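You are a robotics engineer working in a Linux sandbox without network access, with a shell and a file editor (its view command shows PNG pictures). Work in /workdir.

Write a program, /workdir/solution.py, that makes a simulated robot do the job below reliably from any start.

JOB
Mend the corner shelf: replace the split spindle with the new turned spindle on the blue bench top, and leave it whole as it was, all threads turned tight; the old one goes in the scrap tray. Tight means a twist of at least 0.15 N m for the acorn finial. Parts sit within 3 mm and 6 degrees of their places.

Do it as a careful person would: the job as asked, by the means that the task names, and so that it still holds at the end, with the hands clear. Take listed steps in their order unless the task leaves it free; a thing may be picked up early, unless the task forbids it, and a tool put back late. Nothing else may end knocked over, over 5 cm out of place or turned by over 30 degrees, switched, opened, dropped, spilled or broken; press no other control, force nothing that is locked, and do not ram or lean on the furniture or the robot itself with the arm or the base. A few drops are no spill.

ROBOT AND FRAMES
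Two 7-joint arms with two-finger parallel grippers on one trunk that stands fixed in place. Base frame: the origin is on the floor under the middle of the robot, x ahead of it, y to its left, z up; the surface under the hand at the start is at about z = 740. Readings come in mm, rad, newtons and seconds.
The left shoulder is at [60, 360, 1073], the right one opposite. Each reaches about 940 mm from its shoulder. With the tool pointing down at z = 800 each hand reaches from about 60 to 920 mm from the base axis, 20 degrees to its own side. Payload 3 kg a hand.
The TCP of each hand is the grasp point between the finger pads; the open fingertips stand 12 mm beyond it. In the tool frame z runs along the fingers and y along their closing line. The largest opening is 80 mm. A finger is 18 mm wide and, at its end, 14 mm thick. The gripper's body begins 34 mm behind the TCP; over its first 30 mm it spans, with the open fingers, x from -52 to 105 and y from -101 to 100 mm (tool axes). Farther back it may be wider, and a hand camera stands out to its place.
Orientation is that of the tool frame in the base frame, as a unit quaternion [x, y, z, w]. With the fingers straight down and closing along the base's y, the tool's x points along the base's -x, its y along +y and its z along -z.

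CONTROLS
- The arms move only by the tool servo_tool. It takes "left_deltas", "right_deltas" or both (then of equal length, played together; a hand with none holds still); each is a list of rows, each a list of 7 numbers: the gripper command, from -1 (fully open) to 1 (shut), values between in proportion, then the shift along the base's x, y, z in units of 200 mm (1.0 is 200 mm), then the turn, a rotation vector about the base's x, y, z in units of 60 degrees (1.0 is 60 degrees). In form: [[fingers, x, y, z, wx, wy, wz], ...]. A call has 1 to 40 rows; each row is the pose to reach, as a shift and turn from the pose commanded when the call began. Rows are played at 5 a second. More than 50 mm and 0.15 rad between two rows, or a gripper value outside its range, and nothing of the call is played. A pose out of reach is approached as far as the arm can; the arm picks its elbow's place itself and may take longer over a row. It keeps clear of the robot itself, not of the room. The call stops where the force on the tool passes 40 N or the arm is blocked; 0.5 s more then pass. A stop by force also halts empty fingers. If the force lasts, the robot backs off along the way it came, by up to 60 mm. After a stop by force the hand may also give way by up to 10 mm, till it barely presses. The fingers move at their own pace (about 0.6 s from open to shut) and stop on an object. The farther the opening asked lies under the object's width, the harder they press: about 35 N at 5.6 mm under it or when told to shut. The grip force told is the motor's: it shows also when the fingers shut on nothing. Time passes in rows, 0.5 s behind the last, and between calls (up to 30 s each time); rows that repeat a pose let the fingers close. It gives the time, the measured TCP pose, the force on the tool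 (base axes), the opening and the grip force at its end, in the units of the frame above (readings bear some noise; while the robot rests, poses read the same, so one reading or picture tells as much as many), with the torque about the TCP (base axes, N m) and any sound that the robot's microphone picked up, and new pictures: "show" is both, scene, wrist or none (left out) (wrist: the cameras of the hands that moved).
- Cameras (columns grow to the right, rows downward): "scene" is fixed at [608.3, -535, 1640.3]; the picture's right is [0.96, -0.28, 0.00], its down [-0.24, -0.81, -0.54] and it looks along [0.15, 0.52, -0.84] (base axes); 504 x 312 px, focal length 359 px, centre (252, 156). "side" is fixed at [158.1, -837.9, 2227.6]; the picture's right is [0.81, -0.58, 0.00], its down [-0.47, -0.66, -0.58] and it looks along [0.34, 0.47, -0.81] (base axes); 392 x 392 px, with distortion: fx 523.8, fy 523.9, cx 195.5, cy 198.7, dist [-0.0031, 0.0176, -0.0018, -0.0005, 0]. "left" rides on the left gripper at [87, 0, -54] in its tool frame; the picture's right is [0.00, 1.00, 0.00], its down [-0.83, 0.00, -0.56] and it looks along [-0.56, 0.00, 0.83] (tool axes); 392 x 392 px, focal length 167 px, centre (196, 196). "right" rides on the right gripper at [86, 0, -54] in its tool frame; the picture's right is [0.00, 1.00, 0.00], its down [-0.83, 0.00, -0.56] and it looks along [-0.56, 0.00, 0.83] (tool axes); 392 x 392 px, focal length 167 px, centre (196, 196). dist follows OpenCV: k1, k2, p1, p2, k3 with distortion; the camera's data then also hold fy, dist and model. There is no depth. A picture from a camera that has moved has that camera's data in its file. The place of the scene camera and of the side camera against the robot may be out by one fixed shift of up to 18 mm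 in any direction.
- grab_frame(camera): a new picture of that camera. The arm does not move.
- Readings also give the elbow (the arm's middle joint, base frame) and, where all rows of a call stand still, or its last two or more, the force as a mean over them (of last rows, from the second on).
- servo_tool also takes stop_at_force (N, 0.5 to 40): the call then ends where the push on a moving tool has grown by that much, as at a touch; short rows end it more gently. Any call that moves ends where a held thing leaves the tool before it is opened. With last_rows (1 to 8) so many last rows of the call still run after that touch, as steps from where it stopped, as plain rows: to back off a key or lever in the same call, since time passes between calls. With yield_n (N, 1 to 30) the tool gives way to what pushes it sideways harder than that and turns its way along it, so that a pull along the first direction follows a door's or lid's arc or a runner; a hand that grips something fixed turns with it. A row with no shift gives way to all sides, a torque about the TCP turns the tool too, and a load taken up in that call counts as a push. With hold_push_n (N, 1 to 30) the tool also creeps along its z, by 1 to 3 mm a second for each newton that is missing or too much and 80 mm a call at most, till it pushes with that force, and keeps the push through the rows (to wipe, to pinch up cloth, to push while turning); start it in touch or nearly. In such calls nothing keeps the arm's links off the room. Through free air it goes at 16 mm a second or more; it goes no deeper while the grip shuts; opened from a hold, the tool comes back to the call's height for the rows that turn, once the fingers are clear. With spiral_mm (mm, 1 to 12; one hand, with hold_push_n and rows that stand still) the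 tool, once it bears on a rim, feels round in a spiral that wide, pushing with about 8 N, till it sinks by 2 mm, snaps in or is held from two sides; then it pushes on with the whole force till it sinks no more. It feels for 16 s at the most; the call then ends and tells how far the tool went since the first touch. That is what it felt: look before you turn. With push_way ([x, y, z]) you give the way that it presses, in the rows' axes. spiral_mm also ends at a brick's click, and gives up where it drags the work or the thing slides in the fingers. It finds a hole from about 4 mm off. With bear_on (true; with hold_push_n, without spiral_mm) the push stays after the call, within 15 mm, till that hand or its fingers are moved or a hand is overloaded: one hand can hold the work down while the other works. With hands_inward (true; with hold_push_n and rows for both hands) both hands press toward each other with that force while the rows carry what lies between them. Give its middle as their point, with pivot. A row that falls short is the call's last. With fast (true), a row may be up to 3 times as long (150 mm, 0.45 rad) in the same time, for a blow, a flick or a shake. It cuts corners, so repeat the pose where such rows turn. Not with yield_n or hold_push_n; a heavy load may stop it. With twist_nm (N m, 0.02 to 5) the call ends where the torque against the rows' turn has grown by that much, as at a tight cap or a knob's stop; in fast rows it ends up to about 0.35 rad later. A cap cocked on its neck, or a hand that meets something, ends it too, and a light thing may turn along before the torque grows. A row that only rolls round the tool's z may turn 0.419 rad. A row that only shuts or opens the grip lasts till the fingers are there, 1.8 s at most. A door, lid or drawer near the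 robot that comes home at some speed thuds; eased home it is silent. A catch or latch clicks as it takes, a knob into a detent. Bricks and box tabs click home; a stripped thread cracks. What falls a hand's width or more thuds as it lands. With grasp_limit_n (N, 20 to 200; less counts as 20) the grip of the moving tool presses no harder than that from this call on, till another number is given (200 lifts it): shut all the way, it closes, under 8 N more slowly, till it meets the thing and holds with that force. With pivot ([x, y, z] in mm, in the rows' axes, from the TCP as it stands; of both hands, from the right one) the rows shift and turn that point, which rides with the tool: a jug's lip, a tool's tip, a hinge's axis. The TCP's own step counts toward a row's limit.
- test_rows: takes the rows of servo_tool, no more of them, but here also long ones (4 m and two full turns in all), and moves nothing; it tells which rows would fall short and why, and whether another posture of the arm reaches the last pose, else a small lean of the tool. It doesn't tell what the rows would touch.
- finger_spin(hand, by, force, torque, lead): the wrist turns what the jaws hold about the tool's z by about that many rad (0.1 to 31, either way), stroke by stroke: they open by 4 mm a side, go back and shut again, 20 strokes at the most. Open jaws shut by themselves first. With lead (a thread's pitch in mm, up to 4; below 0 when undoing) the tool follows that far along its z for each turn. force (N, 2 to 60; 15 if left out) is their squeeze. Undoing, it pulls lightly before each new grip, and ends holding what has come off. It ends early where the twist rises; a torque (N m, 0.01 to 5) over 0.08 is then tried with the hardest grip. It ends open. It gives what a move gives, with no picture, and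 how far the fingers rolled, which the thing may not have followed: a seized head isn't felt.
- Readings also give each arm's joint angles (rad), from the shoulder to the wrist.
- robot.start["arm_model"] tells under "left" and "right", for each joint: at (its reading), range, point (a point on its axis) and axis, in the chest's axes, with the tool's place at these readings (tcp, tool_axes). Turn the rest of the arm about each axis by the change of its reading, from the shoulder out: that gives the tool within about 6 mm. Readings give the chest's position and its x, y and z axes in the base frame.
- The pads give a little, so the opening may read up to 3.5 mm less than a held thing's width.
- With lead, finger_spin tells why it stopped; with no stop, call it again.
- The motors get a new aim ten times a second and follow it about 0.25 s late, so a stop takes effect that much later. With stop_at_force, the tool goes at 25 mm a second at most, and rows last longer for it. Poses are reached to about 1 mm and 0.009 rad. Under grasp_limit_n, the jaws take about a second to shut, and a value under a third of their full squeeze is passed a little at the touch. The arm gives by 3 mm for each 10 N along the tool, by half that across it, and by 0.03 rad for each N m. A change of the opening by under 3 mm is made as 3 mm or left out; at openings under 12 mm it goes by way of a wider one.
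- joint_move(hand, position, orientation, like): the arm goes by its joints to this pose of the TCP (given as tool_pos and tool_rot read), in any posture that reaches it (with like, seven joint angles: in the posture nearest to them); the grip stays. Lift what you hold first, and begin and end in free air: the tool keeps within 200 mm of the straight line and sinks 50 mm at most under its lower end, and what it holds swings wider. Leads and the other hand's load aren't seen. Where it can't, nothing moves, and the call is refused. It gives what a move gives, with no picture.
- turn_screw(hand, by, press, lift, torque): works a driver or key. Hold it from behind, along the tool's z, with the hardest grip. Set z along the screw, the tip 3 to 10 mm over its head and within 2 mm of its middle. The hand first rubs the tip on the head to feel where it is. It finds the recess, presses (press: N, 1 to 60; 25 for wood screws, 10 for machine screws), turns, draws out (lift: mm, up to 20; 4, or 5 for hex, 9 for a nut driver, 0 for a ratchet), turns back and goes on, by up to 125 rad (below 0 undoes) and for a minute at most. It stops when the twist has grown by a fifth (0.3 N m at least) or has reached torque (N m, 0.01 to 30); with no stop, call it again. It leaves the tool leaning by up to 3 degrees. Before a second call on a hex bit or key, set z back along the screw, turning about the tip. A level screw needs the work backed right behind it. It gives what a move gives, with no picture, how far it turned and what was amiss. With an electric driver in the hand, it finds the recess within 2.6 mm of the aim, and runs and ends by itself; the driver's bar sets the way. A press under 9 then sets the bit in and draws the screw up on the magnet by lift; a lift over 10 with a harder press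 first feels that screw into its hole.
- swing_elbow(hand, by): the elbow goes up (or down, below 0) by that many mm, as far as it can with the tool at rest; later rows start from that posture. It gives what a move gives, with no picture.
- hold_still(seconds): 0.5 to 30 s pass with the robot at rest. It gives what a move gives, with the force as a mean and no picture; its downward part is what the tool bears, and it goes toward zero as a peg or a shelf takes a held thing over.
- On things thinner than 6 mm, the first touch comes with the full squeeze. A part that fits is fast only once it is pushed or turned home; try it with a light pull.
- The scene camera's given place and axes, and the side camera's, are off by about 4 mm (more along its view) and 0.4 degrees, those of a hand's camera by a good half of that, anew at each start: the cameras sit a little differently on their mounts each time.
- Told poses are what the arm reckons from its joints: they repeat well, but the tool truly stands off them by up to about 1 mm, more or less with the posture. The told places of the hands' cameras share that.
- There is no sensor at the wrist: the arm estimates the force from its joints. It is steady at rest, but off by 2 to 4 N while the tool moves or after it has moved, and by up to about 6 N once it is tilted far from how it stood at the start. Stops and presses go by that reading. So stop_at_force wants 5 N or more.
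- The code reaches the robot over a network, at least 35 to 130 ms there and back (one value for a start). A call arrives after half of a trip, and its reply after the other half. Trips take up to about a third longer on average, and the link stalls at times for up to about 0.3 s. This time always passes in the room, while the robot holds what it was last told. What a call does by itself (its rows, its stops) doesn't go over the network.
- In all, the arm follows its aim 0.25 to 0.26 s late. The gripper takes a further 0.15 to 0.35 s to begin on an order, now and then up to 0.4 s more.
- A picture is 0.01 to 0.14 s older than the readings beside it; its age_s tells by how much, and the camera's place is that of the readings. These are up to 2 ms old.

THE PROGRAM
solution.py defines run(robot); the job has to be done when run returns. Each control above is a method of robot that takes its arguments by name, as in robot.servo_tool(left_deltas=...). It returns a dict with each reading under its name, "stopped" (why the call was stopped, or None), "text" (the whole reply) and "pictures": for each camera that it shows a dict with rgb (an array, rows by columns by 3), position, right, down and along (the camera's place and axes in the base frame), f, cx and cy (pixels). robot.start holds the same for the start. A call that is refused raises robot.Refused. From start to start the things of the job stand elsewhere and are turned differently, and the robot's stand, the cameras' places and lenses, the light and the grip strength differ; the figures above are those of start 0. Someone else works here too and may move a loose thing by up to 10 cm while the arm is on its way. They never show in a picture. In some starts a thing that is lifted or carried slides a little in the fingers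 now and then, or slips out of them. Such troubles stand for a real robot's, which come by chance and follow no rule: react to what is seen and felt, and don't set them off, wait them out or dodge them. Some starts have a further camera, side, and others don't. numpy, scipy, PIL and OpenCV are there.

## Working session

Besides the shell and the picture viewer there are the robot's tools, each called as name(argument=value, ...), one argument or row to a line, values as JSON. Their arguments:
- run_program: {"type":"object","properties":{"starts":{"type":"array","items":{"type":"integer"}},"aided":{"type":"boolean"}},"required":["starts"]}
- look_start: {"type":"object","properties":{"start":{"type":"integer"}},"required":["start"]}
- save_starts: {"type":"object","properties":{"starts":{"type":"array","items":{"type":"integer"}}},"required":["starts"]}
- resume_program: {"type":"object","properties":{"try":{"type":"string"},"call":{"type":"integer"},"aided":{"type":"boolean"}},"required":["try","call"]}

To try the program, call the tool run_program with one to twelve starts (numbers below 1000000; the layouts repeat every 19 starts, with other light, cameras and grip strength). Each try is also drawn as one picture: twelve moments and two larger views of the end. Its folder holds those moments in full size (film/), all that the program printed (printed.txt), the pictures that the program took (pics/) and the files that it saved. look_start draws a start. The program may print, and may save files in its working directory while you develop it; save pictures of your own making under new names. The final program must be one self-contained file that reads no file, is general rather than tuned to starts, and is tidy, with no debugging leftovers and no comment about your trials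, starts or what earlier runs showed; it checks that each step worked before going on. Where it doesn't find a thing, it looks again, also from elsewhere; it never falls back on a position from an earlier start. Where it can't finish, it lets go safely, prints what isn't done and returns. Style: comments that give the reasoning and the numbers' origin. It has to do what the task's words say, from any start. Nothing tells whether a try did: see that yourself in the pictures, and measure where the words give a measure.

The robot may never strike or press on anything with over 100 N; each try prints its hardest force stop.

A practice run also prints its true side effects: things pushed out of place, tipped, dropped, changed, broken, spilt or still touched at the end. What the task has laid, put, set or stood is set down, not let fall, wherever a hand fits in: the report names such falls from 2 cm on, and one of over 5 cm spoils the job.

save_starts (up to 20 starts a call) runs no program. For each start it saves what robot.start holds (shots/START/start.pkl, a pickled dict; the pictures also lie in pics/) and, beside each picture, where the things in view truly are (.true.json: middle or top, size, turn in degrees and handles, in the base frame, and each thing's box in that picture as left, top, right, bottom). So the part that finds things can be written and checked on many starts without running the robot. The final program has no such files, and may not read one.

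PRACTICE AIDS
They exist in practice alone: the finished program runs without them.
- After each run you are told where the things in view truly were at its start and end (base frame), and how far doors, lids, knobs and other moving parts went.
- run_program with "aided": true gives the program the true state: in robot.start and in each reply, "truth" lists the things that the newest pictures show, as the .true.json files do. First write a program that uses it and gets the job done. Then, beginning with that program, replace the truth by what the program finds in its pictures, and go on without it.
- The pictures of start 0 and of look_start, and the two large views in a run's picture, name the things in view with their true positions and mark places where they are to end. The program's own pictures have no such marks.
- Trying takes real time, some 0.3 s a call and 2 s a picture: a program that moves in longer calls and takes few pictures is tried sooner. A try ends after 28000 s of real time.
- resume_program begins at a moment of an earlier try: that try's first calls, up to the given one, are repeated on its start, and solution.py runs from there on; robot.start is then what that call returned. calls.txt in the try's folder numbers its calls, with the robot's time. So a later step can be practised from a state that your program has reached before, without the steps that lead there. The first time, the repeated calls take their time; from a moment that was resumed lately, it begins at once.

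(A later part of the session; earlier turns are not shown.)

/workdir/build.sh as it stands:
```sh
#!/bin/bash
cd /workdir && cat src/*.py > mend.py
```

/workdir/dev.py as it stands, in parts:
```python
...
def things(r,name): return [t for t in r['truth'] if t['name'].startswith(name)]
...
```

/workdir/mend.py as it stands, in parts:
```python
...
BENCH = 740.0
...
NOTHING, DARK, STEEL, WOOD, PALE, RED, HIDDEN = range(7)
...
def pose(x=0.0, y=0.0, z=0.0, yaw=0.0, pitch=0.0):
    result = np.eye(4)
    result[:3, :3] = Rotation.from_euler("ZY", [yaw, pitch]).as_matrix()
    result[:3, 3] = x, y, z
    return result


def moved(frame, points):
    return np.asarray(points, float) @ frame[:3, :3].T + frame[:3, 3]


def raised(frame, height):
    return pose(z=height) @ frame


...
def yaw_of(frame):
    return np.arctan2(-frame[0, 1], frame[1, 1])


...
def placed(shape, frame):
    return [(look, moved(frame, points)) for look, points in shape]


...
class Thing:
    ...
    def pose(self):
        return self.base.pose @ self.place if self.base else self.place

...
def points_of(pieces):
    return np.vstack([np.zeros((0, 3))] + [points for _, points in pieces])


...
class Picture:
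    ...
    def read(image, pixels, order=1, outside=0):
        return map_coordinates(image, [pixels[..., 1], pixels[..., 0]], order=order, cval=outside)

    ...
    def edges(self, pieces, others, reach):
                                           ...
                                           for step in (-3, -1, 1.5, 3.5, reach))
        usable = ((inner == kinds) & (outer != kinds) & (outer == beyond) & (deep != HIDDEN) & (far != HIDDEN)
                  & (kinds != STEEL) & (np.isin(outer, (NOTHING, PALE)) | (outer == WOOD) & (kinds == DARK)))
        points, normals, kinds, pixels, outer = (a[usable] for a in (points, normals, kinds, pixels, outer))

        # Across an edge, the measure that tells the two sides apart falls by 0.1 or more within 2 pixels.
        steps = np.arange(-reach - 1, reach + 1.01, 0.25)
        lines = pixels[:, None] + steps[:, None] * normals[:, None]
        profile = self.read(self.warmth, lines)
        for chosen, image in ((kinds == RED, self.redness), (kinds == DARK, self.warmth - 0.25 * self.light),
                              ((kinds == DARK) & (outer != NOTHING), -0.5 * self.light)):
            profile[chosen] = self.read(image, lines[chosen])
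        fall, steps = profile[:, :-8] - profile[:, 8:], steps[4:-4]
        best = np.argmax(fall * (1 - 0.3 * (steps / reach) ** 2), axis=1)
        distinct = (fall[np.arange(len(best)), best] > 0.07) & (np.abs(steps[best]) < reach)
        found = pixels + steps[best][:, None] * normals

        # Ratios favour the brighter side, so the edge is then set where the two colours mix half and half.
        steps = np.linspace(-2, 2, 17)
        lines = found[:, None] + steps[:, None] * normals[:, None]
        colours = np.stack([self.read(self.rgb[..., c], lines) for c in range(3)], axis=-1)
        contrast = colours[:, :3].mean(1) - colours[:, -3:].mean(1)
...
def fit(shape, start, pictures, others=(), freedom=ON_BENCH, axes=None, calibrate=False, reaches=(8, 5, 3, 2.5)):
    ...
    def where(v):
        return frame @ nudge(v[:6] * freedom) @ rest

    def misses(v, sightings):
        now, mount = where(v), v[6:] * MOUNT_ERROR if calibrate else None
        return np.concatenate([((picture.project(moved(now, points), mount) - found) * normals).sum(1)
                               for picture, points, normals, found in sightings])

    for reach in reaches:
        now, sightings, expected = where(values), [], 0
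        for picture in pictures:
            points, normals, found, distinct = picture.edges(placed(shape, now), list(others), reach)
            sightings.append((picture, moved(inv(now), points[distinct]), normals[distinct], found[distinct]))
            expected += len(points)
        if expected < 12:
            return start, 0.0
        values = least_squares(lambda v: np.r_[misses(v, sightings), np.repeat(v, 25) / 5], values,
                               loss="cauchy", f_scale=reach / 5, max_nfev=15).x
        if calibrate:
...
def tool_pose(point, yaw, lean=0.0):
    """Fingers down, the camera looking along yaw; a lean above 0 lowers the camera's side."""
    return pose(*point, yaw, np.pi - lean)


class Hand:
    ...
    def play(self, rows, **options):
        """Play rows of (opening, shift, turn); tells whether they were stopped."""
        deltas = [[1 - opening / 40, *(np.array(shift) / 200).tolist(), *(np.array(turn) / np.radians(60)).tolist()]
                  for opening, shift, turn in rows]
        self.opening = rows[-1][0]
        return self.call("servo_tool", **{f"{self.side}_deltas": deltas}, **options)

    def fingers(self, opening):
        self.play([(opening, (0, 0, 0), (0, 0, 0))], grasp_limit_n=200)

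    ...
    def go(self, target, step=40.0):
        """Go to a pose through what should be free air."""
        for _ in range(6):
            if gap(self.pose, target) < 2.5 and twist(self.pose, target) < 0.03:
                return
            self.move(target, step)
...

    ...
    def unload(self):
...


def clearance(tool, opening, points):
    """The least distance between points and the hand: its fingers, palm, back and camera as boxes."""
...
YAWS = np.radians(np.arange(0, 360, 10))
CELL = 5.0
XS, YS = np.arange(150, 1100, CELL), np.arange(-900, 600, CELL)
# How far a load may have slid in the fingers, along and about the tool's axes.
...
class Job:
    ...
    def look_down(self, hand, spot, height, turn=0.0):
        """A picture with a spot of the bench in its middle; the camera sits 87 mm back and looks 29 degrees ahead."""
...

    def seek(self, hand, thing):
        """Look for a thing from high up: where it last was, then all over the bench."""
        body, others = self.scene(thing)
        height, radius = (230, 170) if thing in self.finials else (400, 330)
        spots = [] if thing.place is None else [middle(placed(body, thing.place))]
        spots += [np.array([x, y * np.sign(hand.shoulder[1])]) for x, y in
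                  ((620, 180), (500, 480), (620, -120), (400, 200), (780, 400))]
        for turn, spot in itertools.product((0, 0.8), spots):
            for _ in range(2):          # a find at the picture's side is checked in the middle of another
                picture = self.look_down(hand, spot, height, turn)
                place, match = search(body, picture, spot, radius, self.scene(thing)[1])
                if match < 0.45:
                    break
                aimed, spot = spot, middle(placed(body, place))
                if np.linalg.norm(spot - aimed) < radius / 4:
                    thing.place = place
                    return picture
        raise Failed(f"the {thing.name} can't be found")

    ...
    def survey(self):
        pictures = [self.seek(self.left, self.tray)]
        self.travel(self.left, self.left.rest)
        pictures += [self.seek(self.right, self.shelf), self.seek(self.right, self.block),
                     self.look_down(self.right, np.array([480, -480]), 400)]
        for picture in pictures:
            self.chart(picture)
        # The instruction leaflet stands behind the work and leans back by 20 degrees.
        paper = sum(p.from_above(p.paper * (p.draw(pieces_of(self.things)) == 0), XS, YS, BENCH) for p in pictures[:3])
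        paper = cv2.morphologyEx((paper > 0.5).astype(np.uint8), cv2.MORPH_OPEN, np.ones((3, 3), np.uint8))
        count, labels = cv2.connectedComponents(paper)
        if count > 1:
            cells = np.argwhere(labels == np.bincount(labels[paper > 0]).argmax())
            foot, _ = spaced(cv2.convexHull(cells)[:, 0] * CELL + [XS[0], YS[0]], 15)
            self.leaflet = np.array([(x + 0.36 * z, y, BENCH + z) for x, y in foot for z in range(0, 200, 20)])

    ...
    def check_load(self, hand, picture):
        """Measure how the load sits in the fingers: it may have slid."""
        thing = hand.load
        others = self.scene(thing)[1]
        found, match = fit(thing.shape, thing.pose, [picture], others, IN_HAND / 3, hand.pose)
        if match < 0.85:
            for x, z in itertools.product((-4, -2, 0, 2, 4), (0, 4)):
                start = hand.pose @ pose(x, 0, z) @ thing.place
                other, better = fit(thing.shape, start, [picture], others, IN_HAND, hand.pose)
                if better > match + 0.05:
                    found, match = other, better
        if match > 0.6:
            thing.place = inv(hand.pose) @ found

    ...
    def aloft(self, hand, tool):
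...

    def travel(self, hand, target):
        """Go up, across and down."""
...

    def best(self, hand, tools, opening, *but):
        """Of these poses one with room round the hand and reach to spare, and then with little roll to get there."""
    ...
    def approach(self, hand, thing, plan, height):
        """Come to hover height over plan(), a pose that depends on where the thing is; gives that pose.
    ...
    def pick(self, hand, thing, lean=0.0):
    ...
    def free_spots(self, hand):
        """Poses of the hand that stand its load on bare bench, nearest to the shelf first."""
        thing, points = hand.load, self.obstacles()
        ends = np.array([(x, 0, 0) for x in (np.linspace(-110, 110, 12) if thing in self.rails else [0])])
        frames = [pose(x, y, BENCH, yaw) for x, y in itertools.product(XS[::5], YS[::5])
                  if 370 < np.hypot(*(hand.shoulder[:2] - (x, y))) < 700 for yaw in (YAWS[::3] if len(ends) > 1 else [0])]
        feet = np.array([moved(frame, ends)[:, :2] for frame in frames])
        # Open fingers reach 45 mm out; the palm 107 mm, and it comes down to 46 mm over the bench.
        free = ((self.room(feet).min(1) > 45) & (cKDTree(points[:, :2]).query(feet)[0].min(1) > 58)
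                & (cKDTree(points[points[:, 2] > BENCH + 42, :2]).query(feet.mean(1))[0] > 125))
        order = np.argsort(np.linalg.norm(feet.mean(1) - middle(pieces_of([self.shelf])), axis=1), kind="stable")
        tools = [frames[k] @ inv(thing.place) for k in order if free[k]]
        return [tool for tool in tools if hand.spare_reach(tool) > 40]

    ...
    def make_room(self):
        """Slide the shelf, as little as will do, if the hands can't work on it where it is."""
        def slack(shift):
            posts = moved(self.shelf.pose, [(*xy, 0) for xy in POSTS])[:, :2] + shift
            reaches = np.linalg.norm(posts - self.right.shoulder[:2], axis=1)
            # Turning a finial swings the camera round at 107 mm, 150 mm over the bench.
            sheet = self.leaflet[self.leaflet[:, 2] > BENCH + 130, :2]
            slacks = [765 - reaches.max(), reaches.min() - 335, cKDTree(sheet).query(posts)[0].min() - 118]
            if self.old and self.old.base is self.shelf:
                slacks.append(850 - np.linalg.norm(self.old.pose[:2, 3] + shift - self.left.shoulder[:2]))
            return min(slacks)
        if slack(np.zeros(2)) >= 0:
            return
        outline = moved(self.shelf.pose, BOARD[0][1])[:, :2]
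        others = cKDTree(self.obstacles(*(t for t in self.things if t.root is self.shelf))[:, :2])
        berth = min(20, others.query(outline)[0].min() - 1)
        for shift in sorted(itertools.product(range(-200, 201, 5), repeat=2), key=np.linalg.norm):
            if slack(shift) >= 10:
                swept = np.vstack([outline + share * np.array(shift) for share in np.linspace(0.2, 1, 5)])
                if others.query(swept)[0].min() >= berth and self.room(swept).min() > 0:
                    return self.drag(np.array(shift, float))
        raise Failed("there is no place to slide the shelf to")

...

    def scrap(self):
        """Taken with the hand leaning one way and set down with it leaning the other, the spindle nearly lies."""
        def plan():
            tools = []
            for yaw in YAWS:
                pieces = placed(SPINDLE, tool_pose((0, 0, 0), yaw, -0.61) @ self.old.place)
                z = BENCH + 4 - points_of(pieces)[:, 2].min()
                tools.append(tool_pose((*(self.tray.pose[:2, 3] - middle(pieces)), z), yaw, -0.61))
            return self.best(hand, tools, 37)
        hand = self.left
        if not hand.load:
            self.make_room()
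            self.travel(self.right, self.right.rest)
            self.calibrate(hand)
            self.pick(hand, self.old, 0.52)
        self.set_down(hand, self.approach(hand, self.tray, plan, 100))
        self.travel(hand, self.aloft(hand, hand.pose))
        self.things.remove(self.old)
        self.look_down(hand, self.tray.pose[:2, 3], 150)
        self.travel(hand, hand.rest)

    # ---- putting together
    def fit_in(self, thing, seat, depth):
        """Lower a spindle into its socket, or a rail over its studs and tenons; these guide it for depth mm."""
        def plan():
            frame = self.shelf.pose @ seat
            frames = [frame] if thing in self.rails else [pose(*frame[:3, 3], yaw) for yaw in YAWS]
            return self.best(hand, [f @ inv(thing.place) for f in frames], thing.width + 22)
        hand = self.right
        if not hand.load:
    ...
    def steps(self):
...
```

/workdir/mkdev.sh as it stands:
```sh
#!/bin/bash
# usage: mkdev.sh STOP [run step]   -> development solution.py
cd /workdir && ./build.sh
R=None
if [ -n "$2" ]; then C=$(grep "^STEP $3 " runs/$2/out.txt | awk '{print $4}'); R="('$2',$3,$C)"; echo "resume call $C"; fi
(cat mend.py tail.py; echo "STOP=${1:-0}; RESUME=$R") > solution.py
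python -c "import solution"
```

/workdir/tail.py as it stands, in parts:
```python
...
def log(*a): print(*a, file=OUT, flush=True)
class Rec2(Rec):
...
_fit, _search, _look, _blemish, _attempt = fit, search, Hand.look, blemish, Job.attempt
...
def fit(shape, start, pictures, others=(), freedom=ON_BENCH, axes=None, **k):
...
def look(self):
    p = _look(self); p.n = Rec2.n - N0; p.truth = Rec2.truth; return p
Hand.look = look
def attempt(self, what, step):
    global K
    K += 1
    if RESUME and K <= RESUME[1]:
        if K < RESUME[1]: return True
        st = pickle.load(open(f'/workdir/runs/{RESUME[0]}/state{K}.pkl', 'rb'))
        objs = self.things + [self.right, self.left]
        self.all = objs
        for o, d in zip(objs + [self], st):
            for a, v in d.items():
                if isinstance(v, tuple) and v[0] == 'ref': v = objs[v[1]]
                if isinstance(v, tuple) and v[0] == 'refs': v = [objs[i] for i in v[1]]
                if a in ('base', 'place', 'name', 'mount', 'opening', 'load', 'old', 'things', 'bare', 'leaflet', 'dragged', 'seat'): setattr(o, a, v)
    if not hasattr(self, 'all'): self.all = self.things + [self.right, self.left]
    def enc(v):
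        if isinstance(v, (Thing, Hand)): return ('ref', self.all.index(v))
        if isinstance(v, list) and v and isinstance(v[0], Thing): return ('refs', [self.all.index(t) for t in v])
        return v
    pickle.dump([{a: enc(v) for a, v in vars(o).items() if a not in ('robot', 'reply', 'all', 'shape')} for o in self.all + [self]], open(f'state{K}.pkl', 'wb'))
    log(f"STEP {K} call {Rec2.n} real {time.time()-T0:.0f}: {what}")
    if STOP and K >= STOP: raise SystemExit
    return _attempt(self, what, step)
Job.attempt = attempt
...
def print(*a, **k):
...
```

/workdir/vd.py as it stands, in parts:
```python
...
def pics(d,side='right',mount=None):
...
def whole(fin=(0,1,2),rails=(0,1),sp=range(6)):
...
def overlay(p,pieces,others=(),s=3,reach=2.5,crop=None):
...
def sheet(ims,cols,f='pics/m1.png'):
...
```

```bash
cd /workdir; grep -v '^   \.' runs/015_start0/out.txt | cut -c1-150; grep -A22 'STEP 7' runs/015_start0/out.txt | cut -c1-230
```

```text
STEP 1 call 0 real 0: find the shelf, the new spindle and the tray
  search@2 tray 0.85 [710.05 228.84 740.   -89.47] err ?
  search@4 tray 0.8 [711.24 230.72 740.   -89.02] err (array([-3.76,  0.72,  0.  ]), 'tilt', 0.0, 0)
  search@7 shelf 0.87 [ 836.62 -217.37  740.     96.12] err [-2.15 -1.57  0.02]
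  search@9 shelf 0.91 [ 837.19 -217.22  740.     95.97] err [-1.42 -1.23 -0.14]
  search@11 block 0.8 [ 712.34 -359.72  740.    -95.13] err (array([-2.66,  0.28,  0.  ]), 'tilt', 0.0, 0)
  search@13 block 0.79 [ 713.41 -360.02  740.    -94.92] err (array([-1.59, -0.02,  0.  ]), 'tilt', 0.0, 0)
STEP 2 call 15 real 29: tell which spindle is split
  fit@18  shelf 0.62 [ 834.45 -218.47  740.     95.53] err [-3.72 -1.93 -0.58] 
  search@20 shelf 0.88 [ 836.79 -217.19  740.     95.84] err [-1.7  -1.03 -0.27]
  fit@22  shelf 0.65 [ 834.73 -218.05  740.     95.51] err [-3.42 -1.49 -0.6 ] 
  fit@24  shelf 0.61 [ 834.08 -218.57  740.     95.38] err [-3.94 -1.85 -0.73] 
  fit@36  shelf 0.9 [ 769.93 -243.7   740.     94.93] err [0.55 0.63 0.17] [-1.36 -3.11  2.74 -3.02 -0.71  6.61]
  blemish@41 [ 766. -195.] 0.075
  blemish@45 [ 766. -195.] 0.056
  blemish@38 [ 761. -146.] 0.197
  blemish@41 [ 761. -146.] 0.272
  blemish@45 [ 761. -146.] 0.342
  blemish@41 [757. -96.] 0.086
  blemish@45 [757. -96.] 0.077
  blemish@41 [ 721. -248.] 0.051
  blemish@45 [ 721. -248.] 0.054
  blemish@36 [ 672. -252.] 0.085
  blemish@41 [ 672. -252.] 0.054
  blemish@45 [ 672. -252.] 0.085
  blemish@36 [ 623. -256.] 0.078
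  blemish@41 [ 623. -256.] 0.079
  blemish@45 [ 623. -256.] 0.063
STEP 3 call 45 real 104: take off the first finial
  fit@49  shelf 0.92 [ 770.4  -243.75  740.     94.9 ] err [1.05 0.62 0.14] 
  fit@51  shelf 0.92 [ 770.02 -243.85  740.     94.87] err [0.71 0.56 0.11] 
  fit@62  shelf 0.93 [ 750.73 -227.98  740.     95.55] err [0.26 1.43 0.34] 
  fit@77 held acorn 0.8 [-1.27 -0.11 21.91] err (array([-1.27, -0.48, -2.81]), 'tilt', 0.3, 0) 
  fit@77 held acorn 0.8 [-2.1  -0.14 23.11] err (array([-2.74, -1.21, -4.03]), 'tilt', 2.2, 0) 
  fit@77 held acorn 0.82 [-2.11 -0.14 23.15] err (array([-2.81, -1.24, -4.07]), 'tilt', 2.4, 0) 
  fit@77 held acorn 0.82 [-1.83 -0.17 22.71] err (array([-2.3 , -0.95, -3.62]), 'tilt', 1.5, 0) 
  fit@77 held acorn 0.83 [-1.88 -0.16 22.78] err (array([-2.35, -0.99, -3.69]), 'tilt', 1.5, 0) 
  fit@77 held acorn 0.8 [-1.52 -0.15 22.24] err (array([-1.7 , -0.66, -3.14]), 'tilt', 0.4, 0) 
  fit@77 held acorn 0.25 [-2.75  0.16 29.89] err (array([ -2.07,  -1.19, -10.8 ]), 'tilt', 1.5, 0) 
  fit@77 held acorn 0.88 [-0.32 -0.31 20.83] err (array([-0.48,  0.14, -1.73]), 'tilt', 0.4, 0) 
  fit@77 held acorn 0.18 [-1.13 -0.55 28.2 ] err (array([-0.84,  0.24, -9.12]), 'tilt', 1.9, 0) 
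  fit@77 held acorn 0.42 [ 8.48 -0.73 17.98] err (array([6.19, 4.03, 1.12]), 'tilt', 2.9, 0) 
  fit@77 held acorn 0.21 [-0.44 -0.44 27.41] err (array([-0.23,  0.42, -8.32]), 'tilt', 1.8, 0) 
  fit@81 held acorn 0.88 [ 0.04  0.54 19.18] err (array([ 0.37,  0.81, -0.08]), 'tilt', 0.9, 1) 
STEP 4 call 84 real 269: take off the corner finial
  fit@88  shelf 0.94 [ 751.13 -227.69  740.     95.68] err [0.3  0.17 0.26] 
  fit@105 held acorn 0.8 [-1.22  0.05 23.09] err (array([-1.29, -0.74, -2.29]), 'tilt', 0.3, 0) 
  fit@105 held acorn 0.83 [-2.    0.11 24.27] err (array([-2.69, -1.58, -3.48]), 'tilt', 2.3, 0) 
  fit@105 held acorn 0.83 [-2.07  0.1  24.36] err (array([-2.79, -1.62, -3.57]), 'tilt', 2.3, 0) 
  fit@105 held acorn 0.8 [-1.75  0.09 23.84] err (array([-2.18, -1.28, -3.04]), 'tilt', 1.2, 0) 
  fit@105 held acorn 0.82 [-1.83  0.1  23.97] err (array([-2.32, -1.37, -3.17]), 'tilt', 1.5, 0) 
  fit@105 held acorn 0.8 [-1.54  0.08 23.52] err (array([-1.81, -1.06, -2.72]), 'tilt', 0.6, 0) 
  fit@105 held acorn 0.82 [-1.84  0.1  23.9 ] err (array([-2.16, -1.28, -3.09]), 'tilt', 0.9, 0) 
  fit@105 held acorn 0.8 [-1.31  0.07 23.17] err (array([-1.41, -0.82, -2.37]), 'tilt', 0.1, 0) 
  fit@105 held acorn 0.12 [-2.45 -0.03 29.46] err (array([-1.79, -0.93, -8.67]), 'tilt', 2.5, 0) 
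  fit@105 held acorn 0.8 [-1.24  0.06 23.05] err (array([-1.26, -0.73, -2.25]), 'tilt', 0.5, 0) 
  fit@105 held acorn 0.14 [-0.15 -0.21 29.2 ] err (array([-0.27,  0.11, -8.4 ]), 'tilt', 1.1, 0) 
  fit@109 held acorn 0.61 [-0.38  0.24 20.8 ] err (array([ 0.37,  0.26, -0.1 ]), 'tilt', 0.7, 0) 
  fit@109 held acorn 0.57 [ 0.11  0.25 20.7 ] err (array([ 0.43,  0.27, -0.01]), 'tilt', 2.4, 0) 
  fit@109 held acorn 0.57 [ 0.03  0.25 20.85] err (array([ 0.67,  0.27, -0.18]), 'tilt', 2.8, 0) 
  fit@109 held acorn 0.58 [ 0.2   0.25 20.55] err (array([0.19, 0.27, 0.14]), 'tilt', 1.9, 0) 
  fit@109 held acorn 0.57 [ 0.15  0.25 20.67] err (array([0.38, 0.27, 0.01]), 'tilt', 2.3, 0) 
  fit@109 held acorn 0.59 [ 0.36  0.26 20.29] err (array([-0.24,  0.28,  0.41]), 'tilt', 1.1, 0) 
  fit@109 held acorn 0.59 [ 0.32  0.25 20.37] err (array([-0.11,  0.27,  0.32]), 'tilt', 1.4, 0) 
  fit@109 held acorn 0.61 [ 0.61  0.27 20.  ] err (array([-0.73,  0.3 ,  0.7 ]), 'tilt', 0.4, 0) 
  fit@109 held acorn 0.59 [ 0.46  0.26 20.11] err (array([-0.54,  0.29,  0.59]), 'tilt', 0.5, 0) 
  fit@109 held acorn 0.61 [ 0.78  0.28 19.76] err (array([-1.13,  0.32,  0.95]), 'tilt', 0.4, 0) 
  fit@109 held acorn 0.59 [ 0.54  0.27 19.95] err (array([-0.77,  0.3 ,  0.75]), 'tilt', 0.2, 0) 
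STEP 5 call 112 real 415: take off the third finial
  fit@116  shelf 0.96 [ 752.72 -227.03  740.     96.09] err [1.45 0.69 0.24] 
  fit@130 held acorn 0.98 [ 0.27  0.12 20.04] err (array([-0.2 , -0.28, -0.94]), 'tilt', 0.5, 0) 
  fit@133 held acorn 0.59 [ 0.82  0.43 18.71] err (array([-0.61,  1.05,  0.49]), 'tilt', 0.6, 0) 
  fit@133 held acorn 0.47 [-3.76  0.45 20.1 ] err (array([ 3.33,  1.07, -0.88]), 'tilt', 1.4, 0) 
  fit@133 held acorn 0.6 [ 1.16  0.47 18.91] err (array([-0.37,  1.09,  0.27]), 'tilt', 2.4, 0) 
  fit@133 held acorn 0.49 [-3.35  0.45 19.71] err (array([ 2.67,  1.06, -0.5 ]), 'tilt', 2.1, 0) 
  fit@133 held acorn 0.55 [ 1.24  0.49 18.74] err (array([-0.61,  1.1 ,  0.45]), 'tilt', 1.9, 0) 
  fit@133 held acorn 0.54 [ 1.86  0.45 18.04] err (array([-1.77,  1.06,  1.15]), 'tilt', 0.3, 0) 
  fit@133 held acorn 0.61 [ 1.52  0.47 18.41] err (array([-1.14,  1.09,  0.78]), 'tilt', 1.1, 0) 
  fit@133 held acorn 0.64 [ 3.43  0.44 17.28] err (array([-3.48,  1.06,  1.91]), 'tilt', 0.2, 0) 
  fit@133 held acorn 0.65 [ 3.31  0.48 17.52] err (array([-3.15,  1.1 ,  1.67]), 'tilt', 0.5, 0) 
  fit@133 held acorn 0.64 [ 3.93  0.46 16.92] err (array([-4.14,  1.07,  2.26]), 'tilt', 0.7, 0) 
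  fit@133 held acorn 0.62 [ 3.62  0.45 17.13] err (array([-3.75,  1.06,  2.05]), 'tilt', 0.4, 0) 
STEP 6 call 136 real 555: take off the upper rail
  fit@140  shelf 0.97 [ 751.03 -226.48  740.     95.59] err [0.35 0.94 0.23] 
  fit@145 held rail 0.88 [-7.25  0.   13.6 ] err (array([0.34, 0.41, 0.06]), 'tilt', 0.1, 0) 
  fit@148 held rail 1.0 [-7.36  0.34 13.1 ] err (array([ 0.71, -0.05,  0.64]), 'tilt', 0.2, 0) 
STEP 7 call 151 real 600: take off the lower rail
  fit@155  shelf 0.86 [ 751.52 -226.71  740.     95.7 ] err [0.74 0.58 0.34] 
  fit@159 held rail 0.51 [-6.98  0.79 14.09] err (array([0.95, 0.18, 0.48]), 'tilt', 0.8, 1) 
  fit@159 held rail 0.51 [-9.81  0.81 13.8 ] err (array([ 1.24, -2.61,  0.77]), 'tilt', 0.8, 1) 
  fit@159 held rail 0.41 [-10.45   1.57  17.71] err (array([ 2.03, -3.16, -3.15]), 'tilt', 0.9, 1) 
  fit@159 held rail 0.51 [-9.8   0.81 13.83] err (array([ 1.25, -2.61,  0.74]), 'tilt', 0.8, 1) 
  fit@159 held rail 0.48 [-9.53  1.06 15.47] err (array([ 1.46, -2.45, -0.87]), 'tilt', 0.8, 1) 
  fit@159 held rail 0.51 [-7.03  0.82 13.84] err (array([0.98, 0.16, 0.74]), 'tilt', 0.8, 1) 
  fit@159 held rail 0.49 [-6.75  1.04 15.4 ] err (array([ 1.17,  0.32, -0.79]), 'tilt', 0.8, 1) 
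  fit@159 held rail 0.38 [-4.5   0.81 13.78] err (array([0.73, 2.68, 0.79]), 'tilt', 0.9, 1) 
  fit@159 held rail 0.36 [-4.21  1.05 15.37] err (array([ 0.93,  2.86, -0.77]), 'tilt', 0.7, 1) 
  fit@159 held rail 0.35 [-2.77  0.78 13.76] err (array([0.53, 4.4 , 0.82]), 'tilt', 0.8, 1) 
  fit@159 held rail 0.36 [-4.21  1.05 15.41] err (array([ 0.93,  2.85, -0.81]), 'tilt', 0.7, 1) 
PRINT Trying to take off the lower rail: the lower rail slipped out of the fingers
STEP 8 call 161 real 628: put the split spindle in the tray
  fit@168  shelf 0.87 [ 749.81 -228.8   740.     95.42] err [-0.69 -1.16  0.06] [-0.07 -4.06 -1.2   0.89 -4.49 -1.  ]
PRINT Trying to put the split spindle in the tray: the left hand has no room or reach for that
  fit@183  shelf 0.87 [ 749.72 -229.    740.     95.3 ] err [-0.66 -1.23 -0.06] [-0.37 -4.25 -0.87  0.45 -2.89 -2.36]
PRINT Trying to put the split spindle in the tray: the left hand has no room or reach for that
  fit@198  shelf 0.87 [ 749.91 -228.89  740.     95.41] err [-0.58 -1.25  0.05] [-0.29 -3.83 -0.88  2.65 -2.74 -0.97]
PRINT Trying to put the split spindle in the tray: the left hand has no room or reach for that
STEP 9 call 208 real 708: clear the hands away
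PRINT Not done: put the split spindle in the tray; fit the new spindle; fit the lower rail; fit the upper rail; screw the first finial tight; screw th
STEP 7 call 151 real 600: take off the lower rail
   .152 364s r 1 [592.6, 49.9, 753.6] q7 0.986 F [-0.3, 0.0, -0.7] w 45.9 0.0 {'grasp_limit_n': 200} 
   .153 365s r 6 [592.8, 49.6, 868.9] q7 0.925 F [-0.3, 0.3, -0.8] w 45.9 0.0  
   .154 368s r 12 [740.6, -122.6, 881.7] q7 1.908 F [0.5, -0.5, -0.6] w 45.9 0.0  
  fit@155  shelf 0.86 [ 751.52 -226.71  740.     95.7 ] err [0.74 0.58 0.34] 
   .156 371s r 10 [741.2, -123.0, 834.5] q7 1.923 F [-0.2, -1.1, -1.0] w 45.9 0.0 {'stop_at_force': 6} 
   .157 373s r 1 [741.0, -122.1, 834.4] q7 1.925 F [-0.3, -2.0, -1.2] w 23.8 35.1 {'grasp_limit_n': 200} 
   .158 375s r 8 [740.7, -122.0, 866.6] q7 1.918 F [1.1, -0.4, -1.9] w 23.8 35.3  
  fit@159 held rail 0.51 [-6.98  0.79 14.09] err (array([0.95, 0.18, 0.48]), 'tilt', 0.8, 1) 
  fit@159 held rail 0.51 [-9.81  0.81 13.8 ] err (array([ 1.24, -2.61,  0.77]), 'tilt', 0.8, 1) 
  fit@159 held rail 0.41 [-10.45   1.57  17.71] err (array([ 2.03, -3.16, -3.15]), 'tilt', 0.9, 1) 
  fit@159 held rail 0.51 [-9.8   0.81 13.83] err (array([ 1.25, -2.61,  0.74]), 'tilt', 0.8, 1) 
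  fit@159 held rail 0.48 [-9.53  1.06 15.47] err (array([ 1.46, -2.45, -0.87]), 'tilt', 0.8, 1) 
  fit@159 held rail 0.51 [-7.03  0.82 13.84] err (array([0.98, 0.16, 0.74]), 'tilt', 0.8, 1) 
  fit@159 held rail 0.49 [-6.75  1.04 15.4 ] err (array([ 1.17,  0.32, -0.79]), 'tilt', 0.8, 1) 
  fit@159 held rail 0.38 [-4.5   0.81 13.78] err (array([0.73, 2.68, 0.79]), 'tilt', 0.9, 1) 
  fit@159 held rail 0.36 [-4.21  1.05 15.37] err (array([ 0.93,  2.86, -0.77]), 'tilt', 0.7, 1) 
  fit@159 held rail 0.35 [-2.77  0.78 13.76] err (array([0.53, 4.4 , 0.82]), 'tilt', 0.8, 1) 
  fit@159 held rail 0.36 [-4.21  1.05 15.41] err (array([ 0.93,  2.85, -0.81]), 'tilt', 0.7, 1) 
   .160 377s r 2 [741.2, -122.2, 871.6] q7 1.916 F [0.6, -1.6, -1.6] w 23.8 34.5  
   .161 379s r 11 [647.2, -253.1, 872.0] q7 1.581 F [0.1, -0.5, -0.6] w 0.0 27.3  stopped in row 5 (right hand): the held thing left the tool; the commanded pose is now the measured one
PRINT Trying to take off the lower rail: the lower rail slipped out of the fingers
STEP 8 call 161 real 628: put the split spindle in the tray
```

View /workdir/runs/015_start0/film.png

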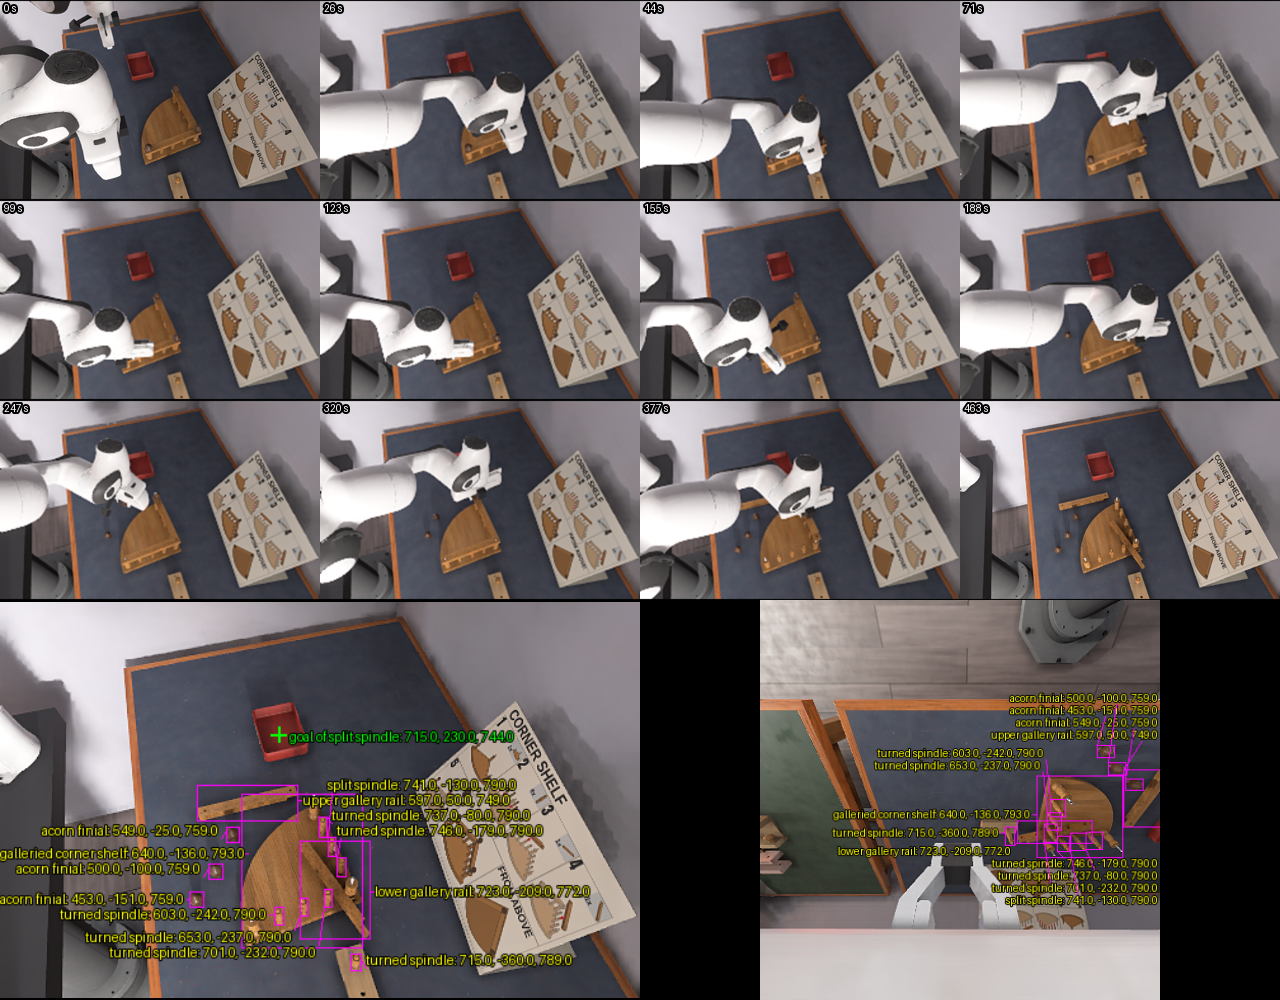

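```bash
cd /workdir; cat > fv.py <<'E'
"view logged fits: fv.py run:n[h] ..."
from vd import *
import pickle,sys,functools
@functools.lru_cache(None)
def load(run):
    P={i:(p,t) for side in ('right','left') for i,p,t in pics('runs/'+run,side) if i}
    F=[]
    with open(f'runs/{run}/fits.pkl','rb') as f:
        while True:
            try: F.append(pickle.load(f))
            except Exception: break
    return P,F
def getfit(run,n,held):
    P,F=load(run)
    c=[f for f in F if n in f[0] and (f[5] is not None)==held]
    f=c[0]; p=P[n][0]; p.mount=f[7].copy()
    return p,f,P[n][1]
if __name__=='__main__':
    ims=[]
    for a in sys.argv[1:]:
        run,ns=a.split(':')
        for n in ns.split(','):
            held=n.endswith('h'); raw=n.endswith('r'); n=int(n.rstrip('hr'))
            if raw: ims.append(cv2.resize(load(run)[0][n][0].rgb.astype(np.uint8),None,fx=2,fy=2,interpolation=cv2.INTER_CUBIC)); continue
            p,f,t=getfit(run,n,held); big=np.ptp(points_of(f[1]),axis=0).max()>100
            ims.append(overlay(p,placed(f[1],f[8]),f[3],s=(4 if held and not big else 2),crop=(146,246,190,335) if held and not big else None))
    sheet(ims,min(len(ims),2000//max(i.shape[1] for i in ims)))
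E
python fv.py 015_start0:77h,81h,105h,109h,133h; grep -h 'held acorn' runs/015_start[15]/out.txt | awk '!s[$1]++' | cut -c1-130
cat > t8.py <<'E'
from vd import *
pts=points_of(whole((),(),(0,2,3,4,5)))
for hold in (56,60,63):
  for lean in (0,0.35,0.52):
    print(hold,lean,[round(clearance(tool_pose((98.5,0,12+hold),np.radians(y),lean),33,pts),1) for y in range(-180,1,10)])
E
python t8.py | sed 's/np.float64//g; s/[()]//g'
```

```text
  fit@47 held acorn 1.0 [-0.06 -0.97 19.64] err (array([-0.77,  1.76, -0.14]), 'tilt', 0.6, 0) 
  fit@51 held acorn 1.0 [ 0.92  0.48 19.83] err (array([-0.71,  1.25, -0.03]), 'tilt', 0.7, 1) 
  fit@75 held acorn 0.98 [ 0.77 -1.28 20.16] err (array([-0.75,  2.28, -0.07]), 'tilt', 0.3, 1) 
  fit@79 held acorn 1.0 [ 1.94 -0.01 20.69] err (array([-1.23,  1.47, -0.4 ]), 'tilt', 0.4, 1) 
  fit@101 held acorn 1.0 [ 0.63 -0.95 19.86] err (array([-0.43,  1.59, -0.16]), 'tilt', 0.7, 0) 
  fit@104 held acorn 1.0 [ 1.17  0.37 19.76] err (array([-0.53,  1.4 ,  0.23]), 'tilt', 0.3, 0) 
  fit@60 held acorn 1.0 [ 0.36  0.81 19.63] err (array([ 0.32, -0.69, -0.23]), 'tilt', 0.5, 0) 
  fit@64 held acorn 0.96 [-0.1   0.05 19.18] err (array([ 0.08, -0.73,  0.42]), 'tilt', 0.4, 1) 
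  fit@86 held acorn 1.0 [-0.14  0.88 19.7 ] err (array([ 0.65, -0.37, -0.7 ]), 'tilt', 0.1, 0) 
  fit@90 held acorn 1.0 [-0.39 -0.09 19.82] err (array([ 0.14, -0.73,  0.28]), 'tilt', 0.3, 0) 
  fit@114 held acorn 1.0 [-0.02  0.39 20.04] err (array([ 1.21, -0.42, -0.44]), 'tilt', 0.1, 0) 
  fit@117 held acorn 1.0 [-0.23 -0.13 20.1 ] err (array([ 0.56, -0.45, -0.1 ]), 'tilt', 0.1, 0) 
56 0 [0.0, 0.0, 8.7, 12.0, 14.0, 13.2, 6.9, 0.0, 0.0, 0.0, 0.0, 0.0, 6.9, 13.2, 12.1, 12.0, 8.7, 0.0, 0.0]
56 0.35 [0.0, 0.0, 0.0, 0.0, 1.4, 3.5, 0.0, 0.0, 0.0, 0.0, 0.0, 0.0, 0.0, 3.5, 0.0, 0.0, 0.0, 0.0, 0.0]
56 0.52 [0.0, 0.0, 0.0, 0.0, 0.0, 0.0, 0.0, 0.0, 0.0, 0.0, 0.0, 0.0, 0.0, 0.0, 0.0, 0.0, 0.0, 0.0, 0.0]
60 0 [0.0, 0.0, 8.7, 16.0, 17.5, 13.3, 7.1, 1.0, 1.0, 1.0, 1.0, 1.0, 7.1, 13.3, 16.1, 16.0, 8.7, 0.0, 0.0]
60 0.35 [0.0, 0.0, 0.2, 2.0, 5.2, 7.3, 0.0, 0.0, 0.0, 2.0, 0.0, 0.0, 0.0, 7.3, 0.0, 0.0, 0.0, 0.0, 0.0]
60 0.52 [0.0, 0.0, 0.0, 0.0, 0.1, 3.0, 0.0, 0.0, 0.0, 0.0, 0.0, 0.0, 0.0, 3.0, 0.0, 0.0, 0.0, 0.0, 0.0]
63 0 [2.0, 2.0, 8.9, 19.0, 19.7, 13.7, 7.3, 2.7, 3.1, 3.8, 3.1, 2.7, 7.3, 13.7, 19.0, 19.0, 8.9, 2.0, 2.0]
63 0.35 [0.0, 0.0, 0.7, 4.6, 8.0, 10.1, 0.2, 0.0, 0.0, 3.8, 0.0, 0.0, 0.2, 10.1, 0.0, 0.0, 0.0, 0.0, 0.0]
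63 0.52 [0.0, 0.0, 0.0, 0.0, 2.7, 4.4, 0.0, 0.0, 0.0, 1.1, 0.0, 0.0, 0.0, 4.4, 0.0, 0.0, 0.0, 0.0, 0.0]
```

View /workdir/pics/m1.png

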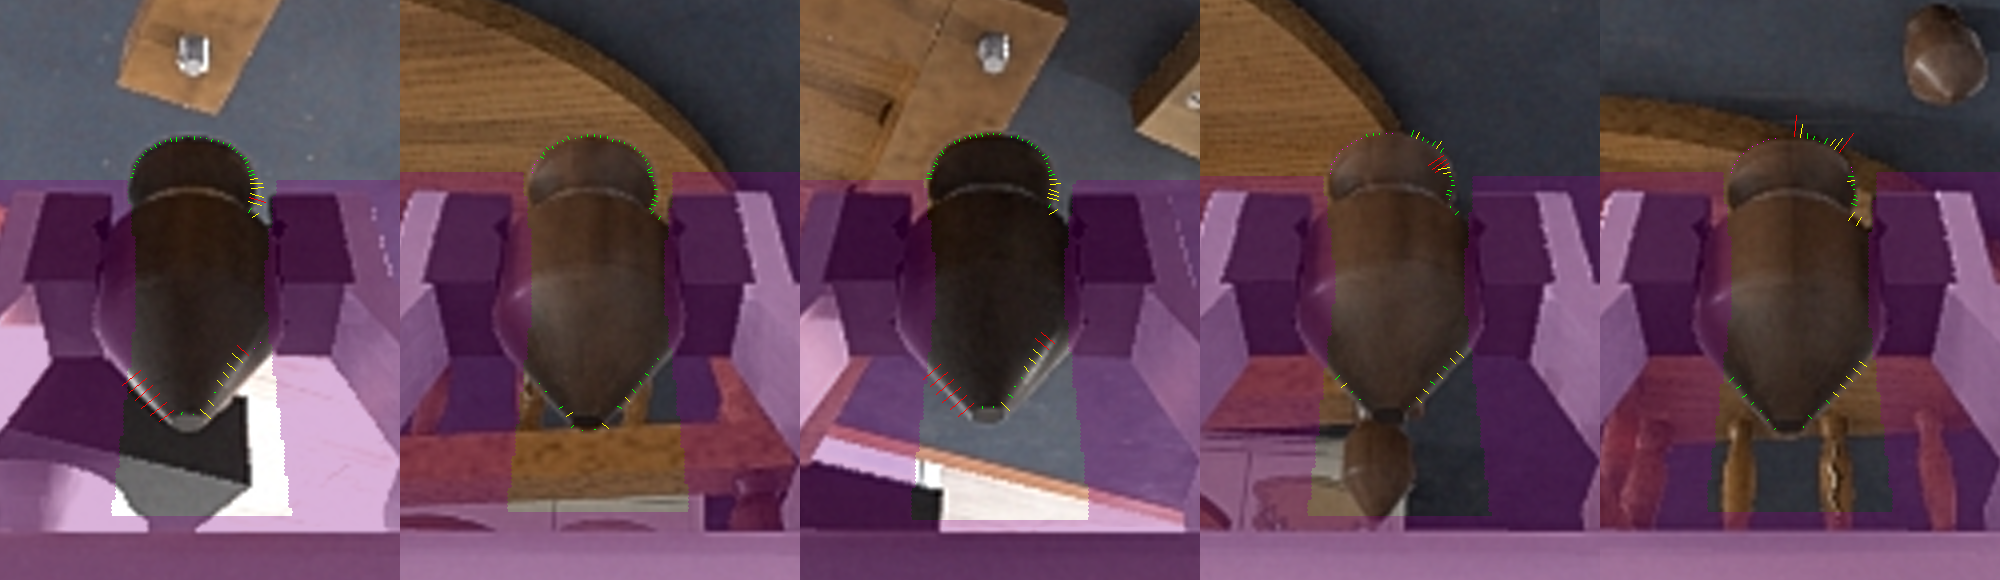

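```bash
cd /workdir; cat > ed.py <<'E'
def sub(p,a,b):
    p='/workdir/src/'+{'a':'a_models','b':'b_vision','c':'c_hand','d':'d_job'}[p]+'.py' if len(p)==1 else p
    s=open(p).read(); assert s.count(a)==1,(s.count(a),a); open(p,'w').write(s.replace(a,b))
def span(p,a,z,b):
    p='/workdir/src/'+{'a':'a_models','b':'b_vision','c':'c_hand','d':'d_job'}[p]+'.py' if len(p)==1 else p
    s=open(p).read(); assert s.count(a)==1,(s.count(a),a); i=s.index(a); j=s.index(z,i) if z else len(s); open(p,'w').write(s[:i]+b+s[j:])
E
python - <<'E'
from ed import *
span('b',"        profile = self.read(self.warmth, lines)","        best = np.argmax(fall",'''        profiles = np.array([self.read(image, lines) for image in (self.warmth, self.redness, self.light)])
        (warmer, redder, lighter), steps = profiles[..., :-8] - profiles[..., 8:], steps[4:-4]
        fall = np.where((kinds == RED)[:, None], redder, warmer)
        # A dark, glossy thing looks darker or lighter than other wood as the light falls, but always duller.
        fall[kinds == DARK] = np.where((outer == NOTHING)[:, None], np.hypot(warmer, 0.15 * lighter),
                                       np.hypot(warmer, 0.3 * lighter))[kinds == DARK]
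''')
span('d',"        spots += [np.array([x, y * np.sign","        for turn, spot in",'''        spots += list(np.array([(620, -150), (620, 200), (500, -480), (400, -150), (780, -400)]))
''')
span('d',"        pictures = [self.seek(self.left, self.tray)]","        for picture in pictures:",'''        self.travel(self.left, self.left.rest)
        pictures = [self.seek(self.right, thing) for thing in (self.shelf, self.tray, self.block)]
        pictures.append(self.look_down(self.right, np.array([440, -440]), 400))
''')
span('d',"            slacks = [765","        if slack(np.zeros(2))",'''            return min(765 - reaches.max(), reaches.min() - 335, cKDTree(sheet).query(posts)[0].min() - 118)
''')
sub('d',"if better > match + 0.05:","if better > max(0.8, match + 0.1):")
sub('d',"""& (cKDTree(points[:, :2]).query(feet)[0].min(1) > 58)""","""& (cKDTree(points[:, :2]).query(feet)[0].min(1) > 60)""")
span('d',"    def scrap(self):","    # ---- putting together",'''    def scrap(self):
        """The palm doesn't fit into the tray, so the spindle's foot is set on its floor and the rest is laid over."""
        def plan():
            tools = [pose(*self.tray.pose[:3, 3], yaw) @ tool_pose((16, 0, 33), 0, -LEAN) for yaw in YAWS]
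            return self.best(hand, tools, 37)
        hand = self.right
        if not hand.load:
            self.make_room()
            self.pick(hand, self.old)
        end = self.approach(hand, self.tray, plan, 100)
        length = self.old.place[2, 3]
        foot = pose(*end[:2, 3], BENCH + 6, yaw_of(end)) @ pose(-np.sqrt(length ** 2 - 27 ** 2))
        arc = [foot @ tool_pose((length * np.sin(a), 0, length * np.cos(a)), 0, -LEAN)
               for a in np.linspace(LEAN, np.arccos(27 / length), 8)]
        hand.go(raised(arc[0], 8), 20)
        now = hand.pose
        hand.play([(0, (p - now)[:3, 3], (0, 0, 0)) for p in arc], grasp_limit_n=20, stop_at_force=15)
        hand.look()
        hand.fingers(hand.unload().width + 22)
        self.travel(hand, self.aloft(hand, hand.pose))
        self.things.remove(self.old)
        self.look_down(hand, self.tray.pose[:2, 3], 150)

''')
sub('d',"CELL = 5.0\n","LEAN = 0.61\nCELL = 5.0\n")
sub('/workdir/tail.py',"    return _attempt(self, what, step)",'''    def guarded():
        try: step()
        except Dropped as e:
            print('DROPPED', what, e, 'call', Rec2.n)
            pickle.dump([{a: enc(v) for a, v in vars(o).items() if a not in ('robot', 'reply', 'all', 'shape')} for o in self.all + [self]], open(f'state_drop.pkl', 'wb'))
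            spot = self.right.pose[:2, 3]; self.right.fingers(80)
            for h, t in ((400, 0), (200, -1), (200, 0), (200, 1.2), (200, 2.6)): self.look_down(self.right, spot, h, t)
            raise SystemExit
    return _attempt(self, what, guarded)''')
sub('/workdir/tail.py',"p.truth = Rec2.truth; return p","""p.truth = Rec2.truth
    if self.load and p.truth:
        t = min((t for t in p.truth if 'centre' in t), key=lambda t: np.linalg.norm(p.tool[:3, 3] - t['centre']) + 1e3 * (self.load.name.split()[-1] not in t['name']))
        log(f'  inhand@{p.n}', t['name'], moved(inv(p.tool), t['centre']).round(1), 'tilt', t.get('tilt'))
    return p""")
E
./build.sh; cat > t9.py <<'E'
from fv import *
import glob
for d in sorted(glob.glob('runs/015_*')):
    P,F=load(d[5:]); seen=set()
    for f in F:
        if f[5] is None or f[0][0] in seen: continue
        n=f[0][0]; seen.add(n); p=P[n][0]; p.mount=f[7]
        W,m=fit(f[1],f[2],[p],f[3],f[4],f[5]); print(d[9:],n,len(f[1]),round(f[9],2),(inv(f[5])@f[8])[:3,3],'->',round(m,2),(inv(f[5])@W)[:3,3])
E
python t9.py; ./mkdev.sh 0 015_start1 8
```

```text
start0 77 2 0.8 [-1.27 -0.11 21.91] -> 0.82 [-1.26 -0.01 21.87]
start0 81 2 0.88 [ 0.04  0.54 19.18] -> 0.87 [-0.02  0.52 19.17]
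start0 105 2 0.8 [-1.22  0.05 23.09] -> 0.86 [-1.19  0.12 23.07]
start0 109 2 0.61 [-0.38  0.24 20.8 ] -> 0.91 [-0.42  0.27 20.77]
start0 130 2 0.98 [ 0.27  0.12 20.04] -> 0.95 [ 0.3   0.25 20.03]
start0 133 2 0.59 [ 0.82  0.43 18.71] -> 0.89 [ 0.85  0.39 18.39]
start0 145 4 0.88 [-7.25  0.   13.6 ] -> 0.97 [-7.29  0.08 13.37]
start0 148 4 1.0 [-7.36  0.34 13.1 ] -> 1.0 [-7.39  0.39 12.92]
start0 159 4 0.51 [-6.98  0.79 14.09] -> 0.92 [-7.08  0.82 13.98]
start1 47 2 1.0 [-0.06 -0.97 19.64] -> 1.0 [-0.13 -0.96 19.69]
start1 51 2 1.0 [ 0.92  0.48 19.83] -> 0.96 [ 0.97  0.42 19.73]
start1 75 2 0.98 [ 0.77 -1.28 20.16] -> 0.98 [ 0.75 -1.3  20.18]
start1 79 2 1.0 [ 1.94 -0.01 20.69] -> 1.0 [ 2.    0.02 20.62]
start1 101 2 1.0 [ 0.63 -0.95 19.86] -> 0.98 [ 0.69 -0.95 19.78]
start1 104 2 1.0 [ 1.17  0.37 19.76] -> 0.94 [ 1.35  0.3  19.57]
start1 118 4 0.82 [-6.97  0.67 13.92] -> 0.76 [-6.92  0.69 14.15]
start1 121 4 0.67 [-7.43  0.56 13.88] -> 1.0 [-7.46  0.61 13.88]
start1 135 4 0.97 [-6.27  0.1  14.38] -> 0.97 [-6.26  0.09 14.43]
start1 138 4 0.87 [-6.92  0.06 13.97] -> 0.94 [-6.9   0.06 14.05]
start5 60 2 1.0 [ 0.36  0.81 19.63] -> 1.0 [ 0.22  0.86 19.71]
start5 64 2 0.96 [-0.1   0.05 19.18] -> 1.0 [-0.19  0.01 19.17]
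start5 86 2 1.0 [-0.14  0.88 19.7 ] -> 1.0 [-0.18  0.87 19.74]
start5 90 2 1.0 [-0.39 -0.09 19.82] -> 1.0 [-0.4  -0.13 19.8 ]
start5 114 2 1.0 [-0.02  0.39 20.04] -> 0.24 [-0.09  0.68 26.94]
start5 117 2 1.0 [-0.23 -0.13 20.1 ] -> 1.0 [-0.25 -0.14 20.11]
start5 131 4 1.0 [-6.39 -0.64 13.99] -> 0.97 [-6.39 -0.67 13.98]
start5 134 4 0.88 [-5.88 -1.03 15.03] -> 1.0 [-5.99 -1.04 14.42]
start5 148 4 1.0 [-5.96  0.61 13.19] -> 0.97 [-5.97  0.61 13.06]
start5 153 4 0.86 [-6.02  0.21 13.09] -> 0.97 [-6.02  0.21 12.87]
resume call 141
```

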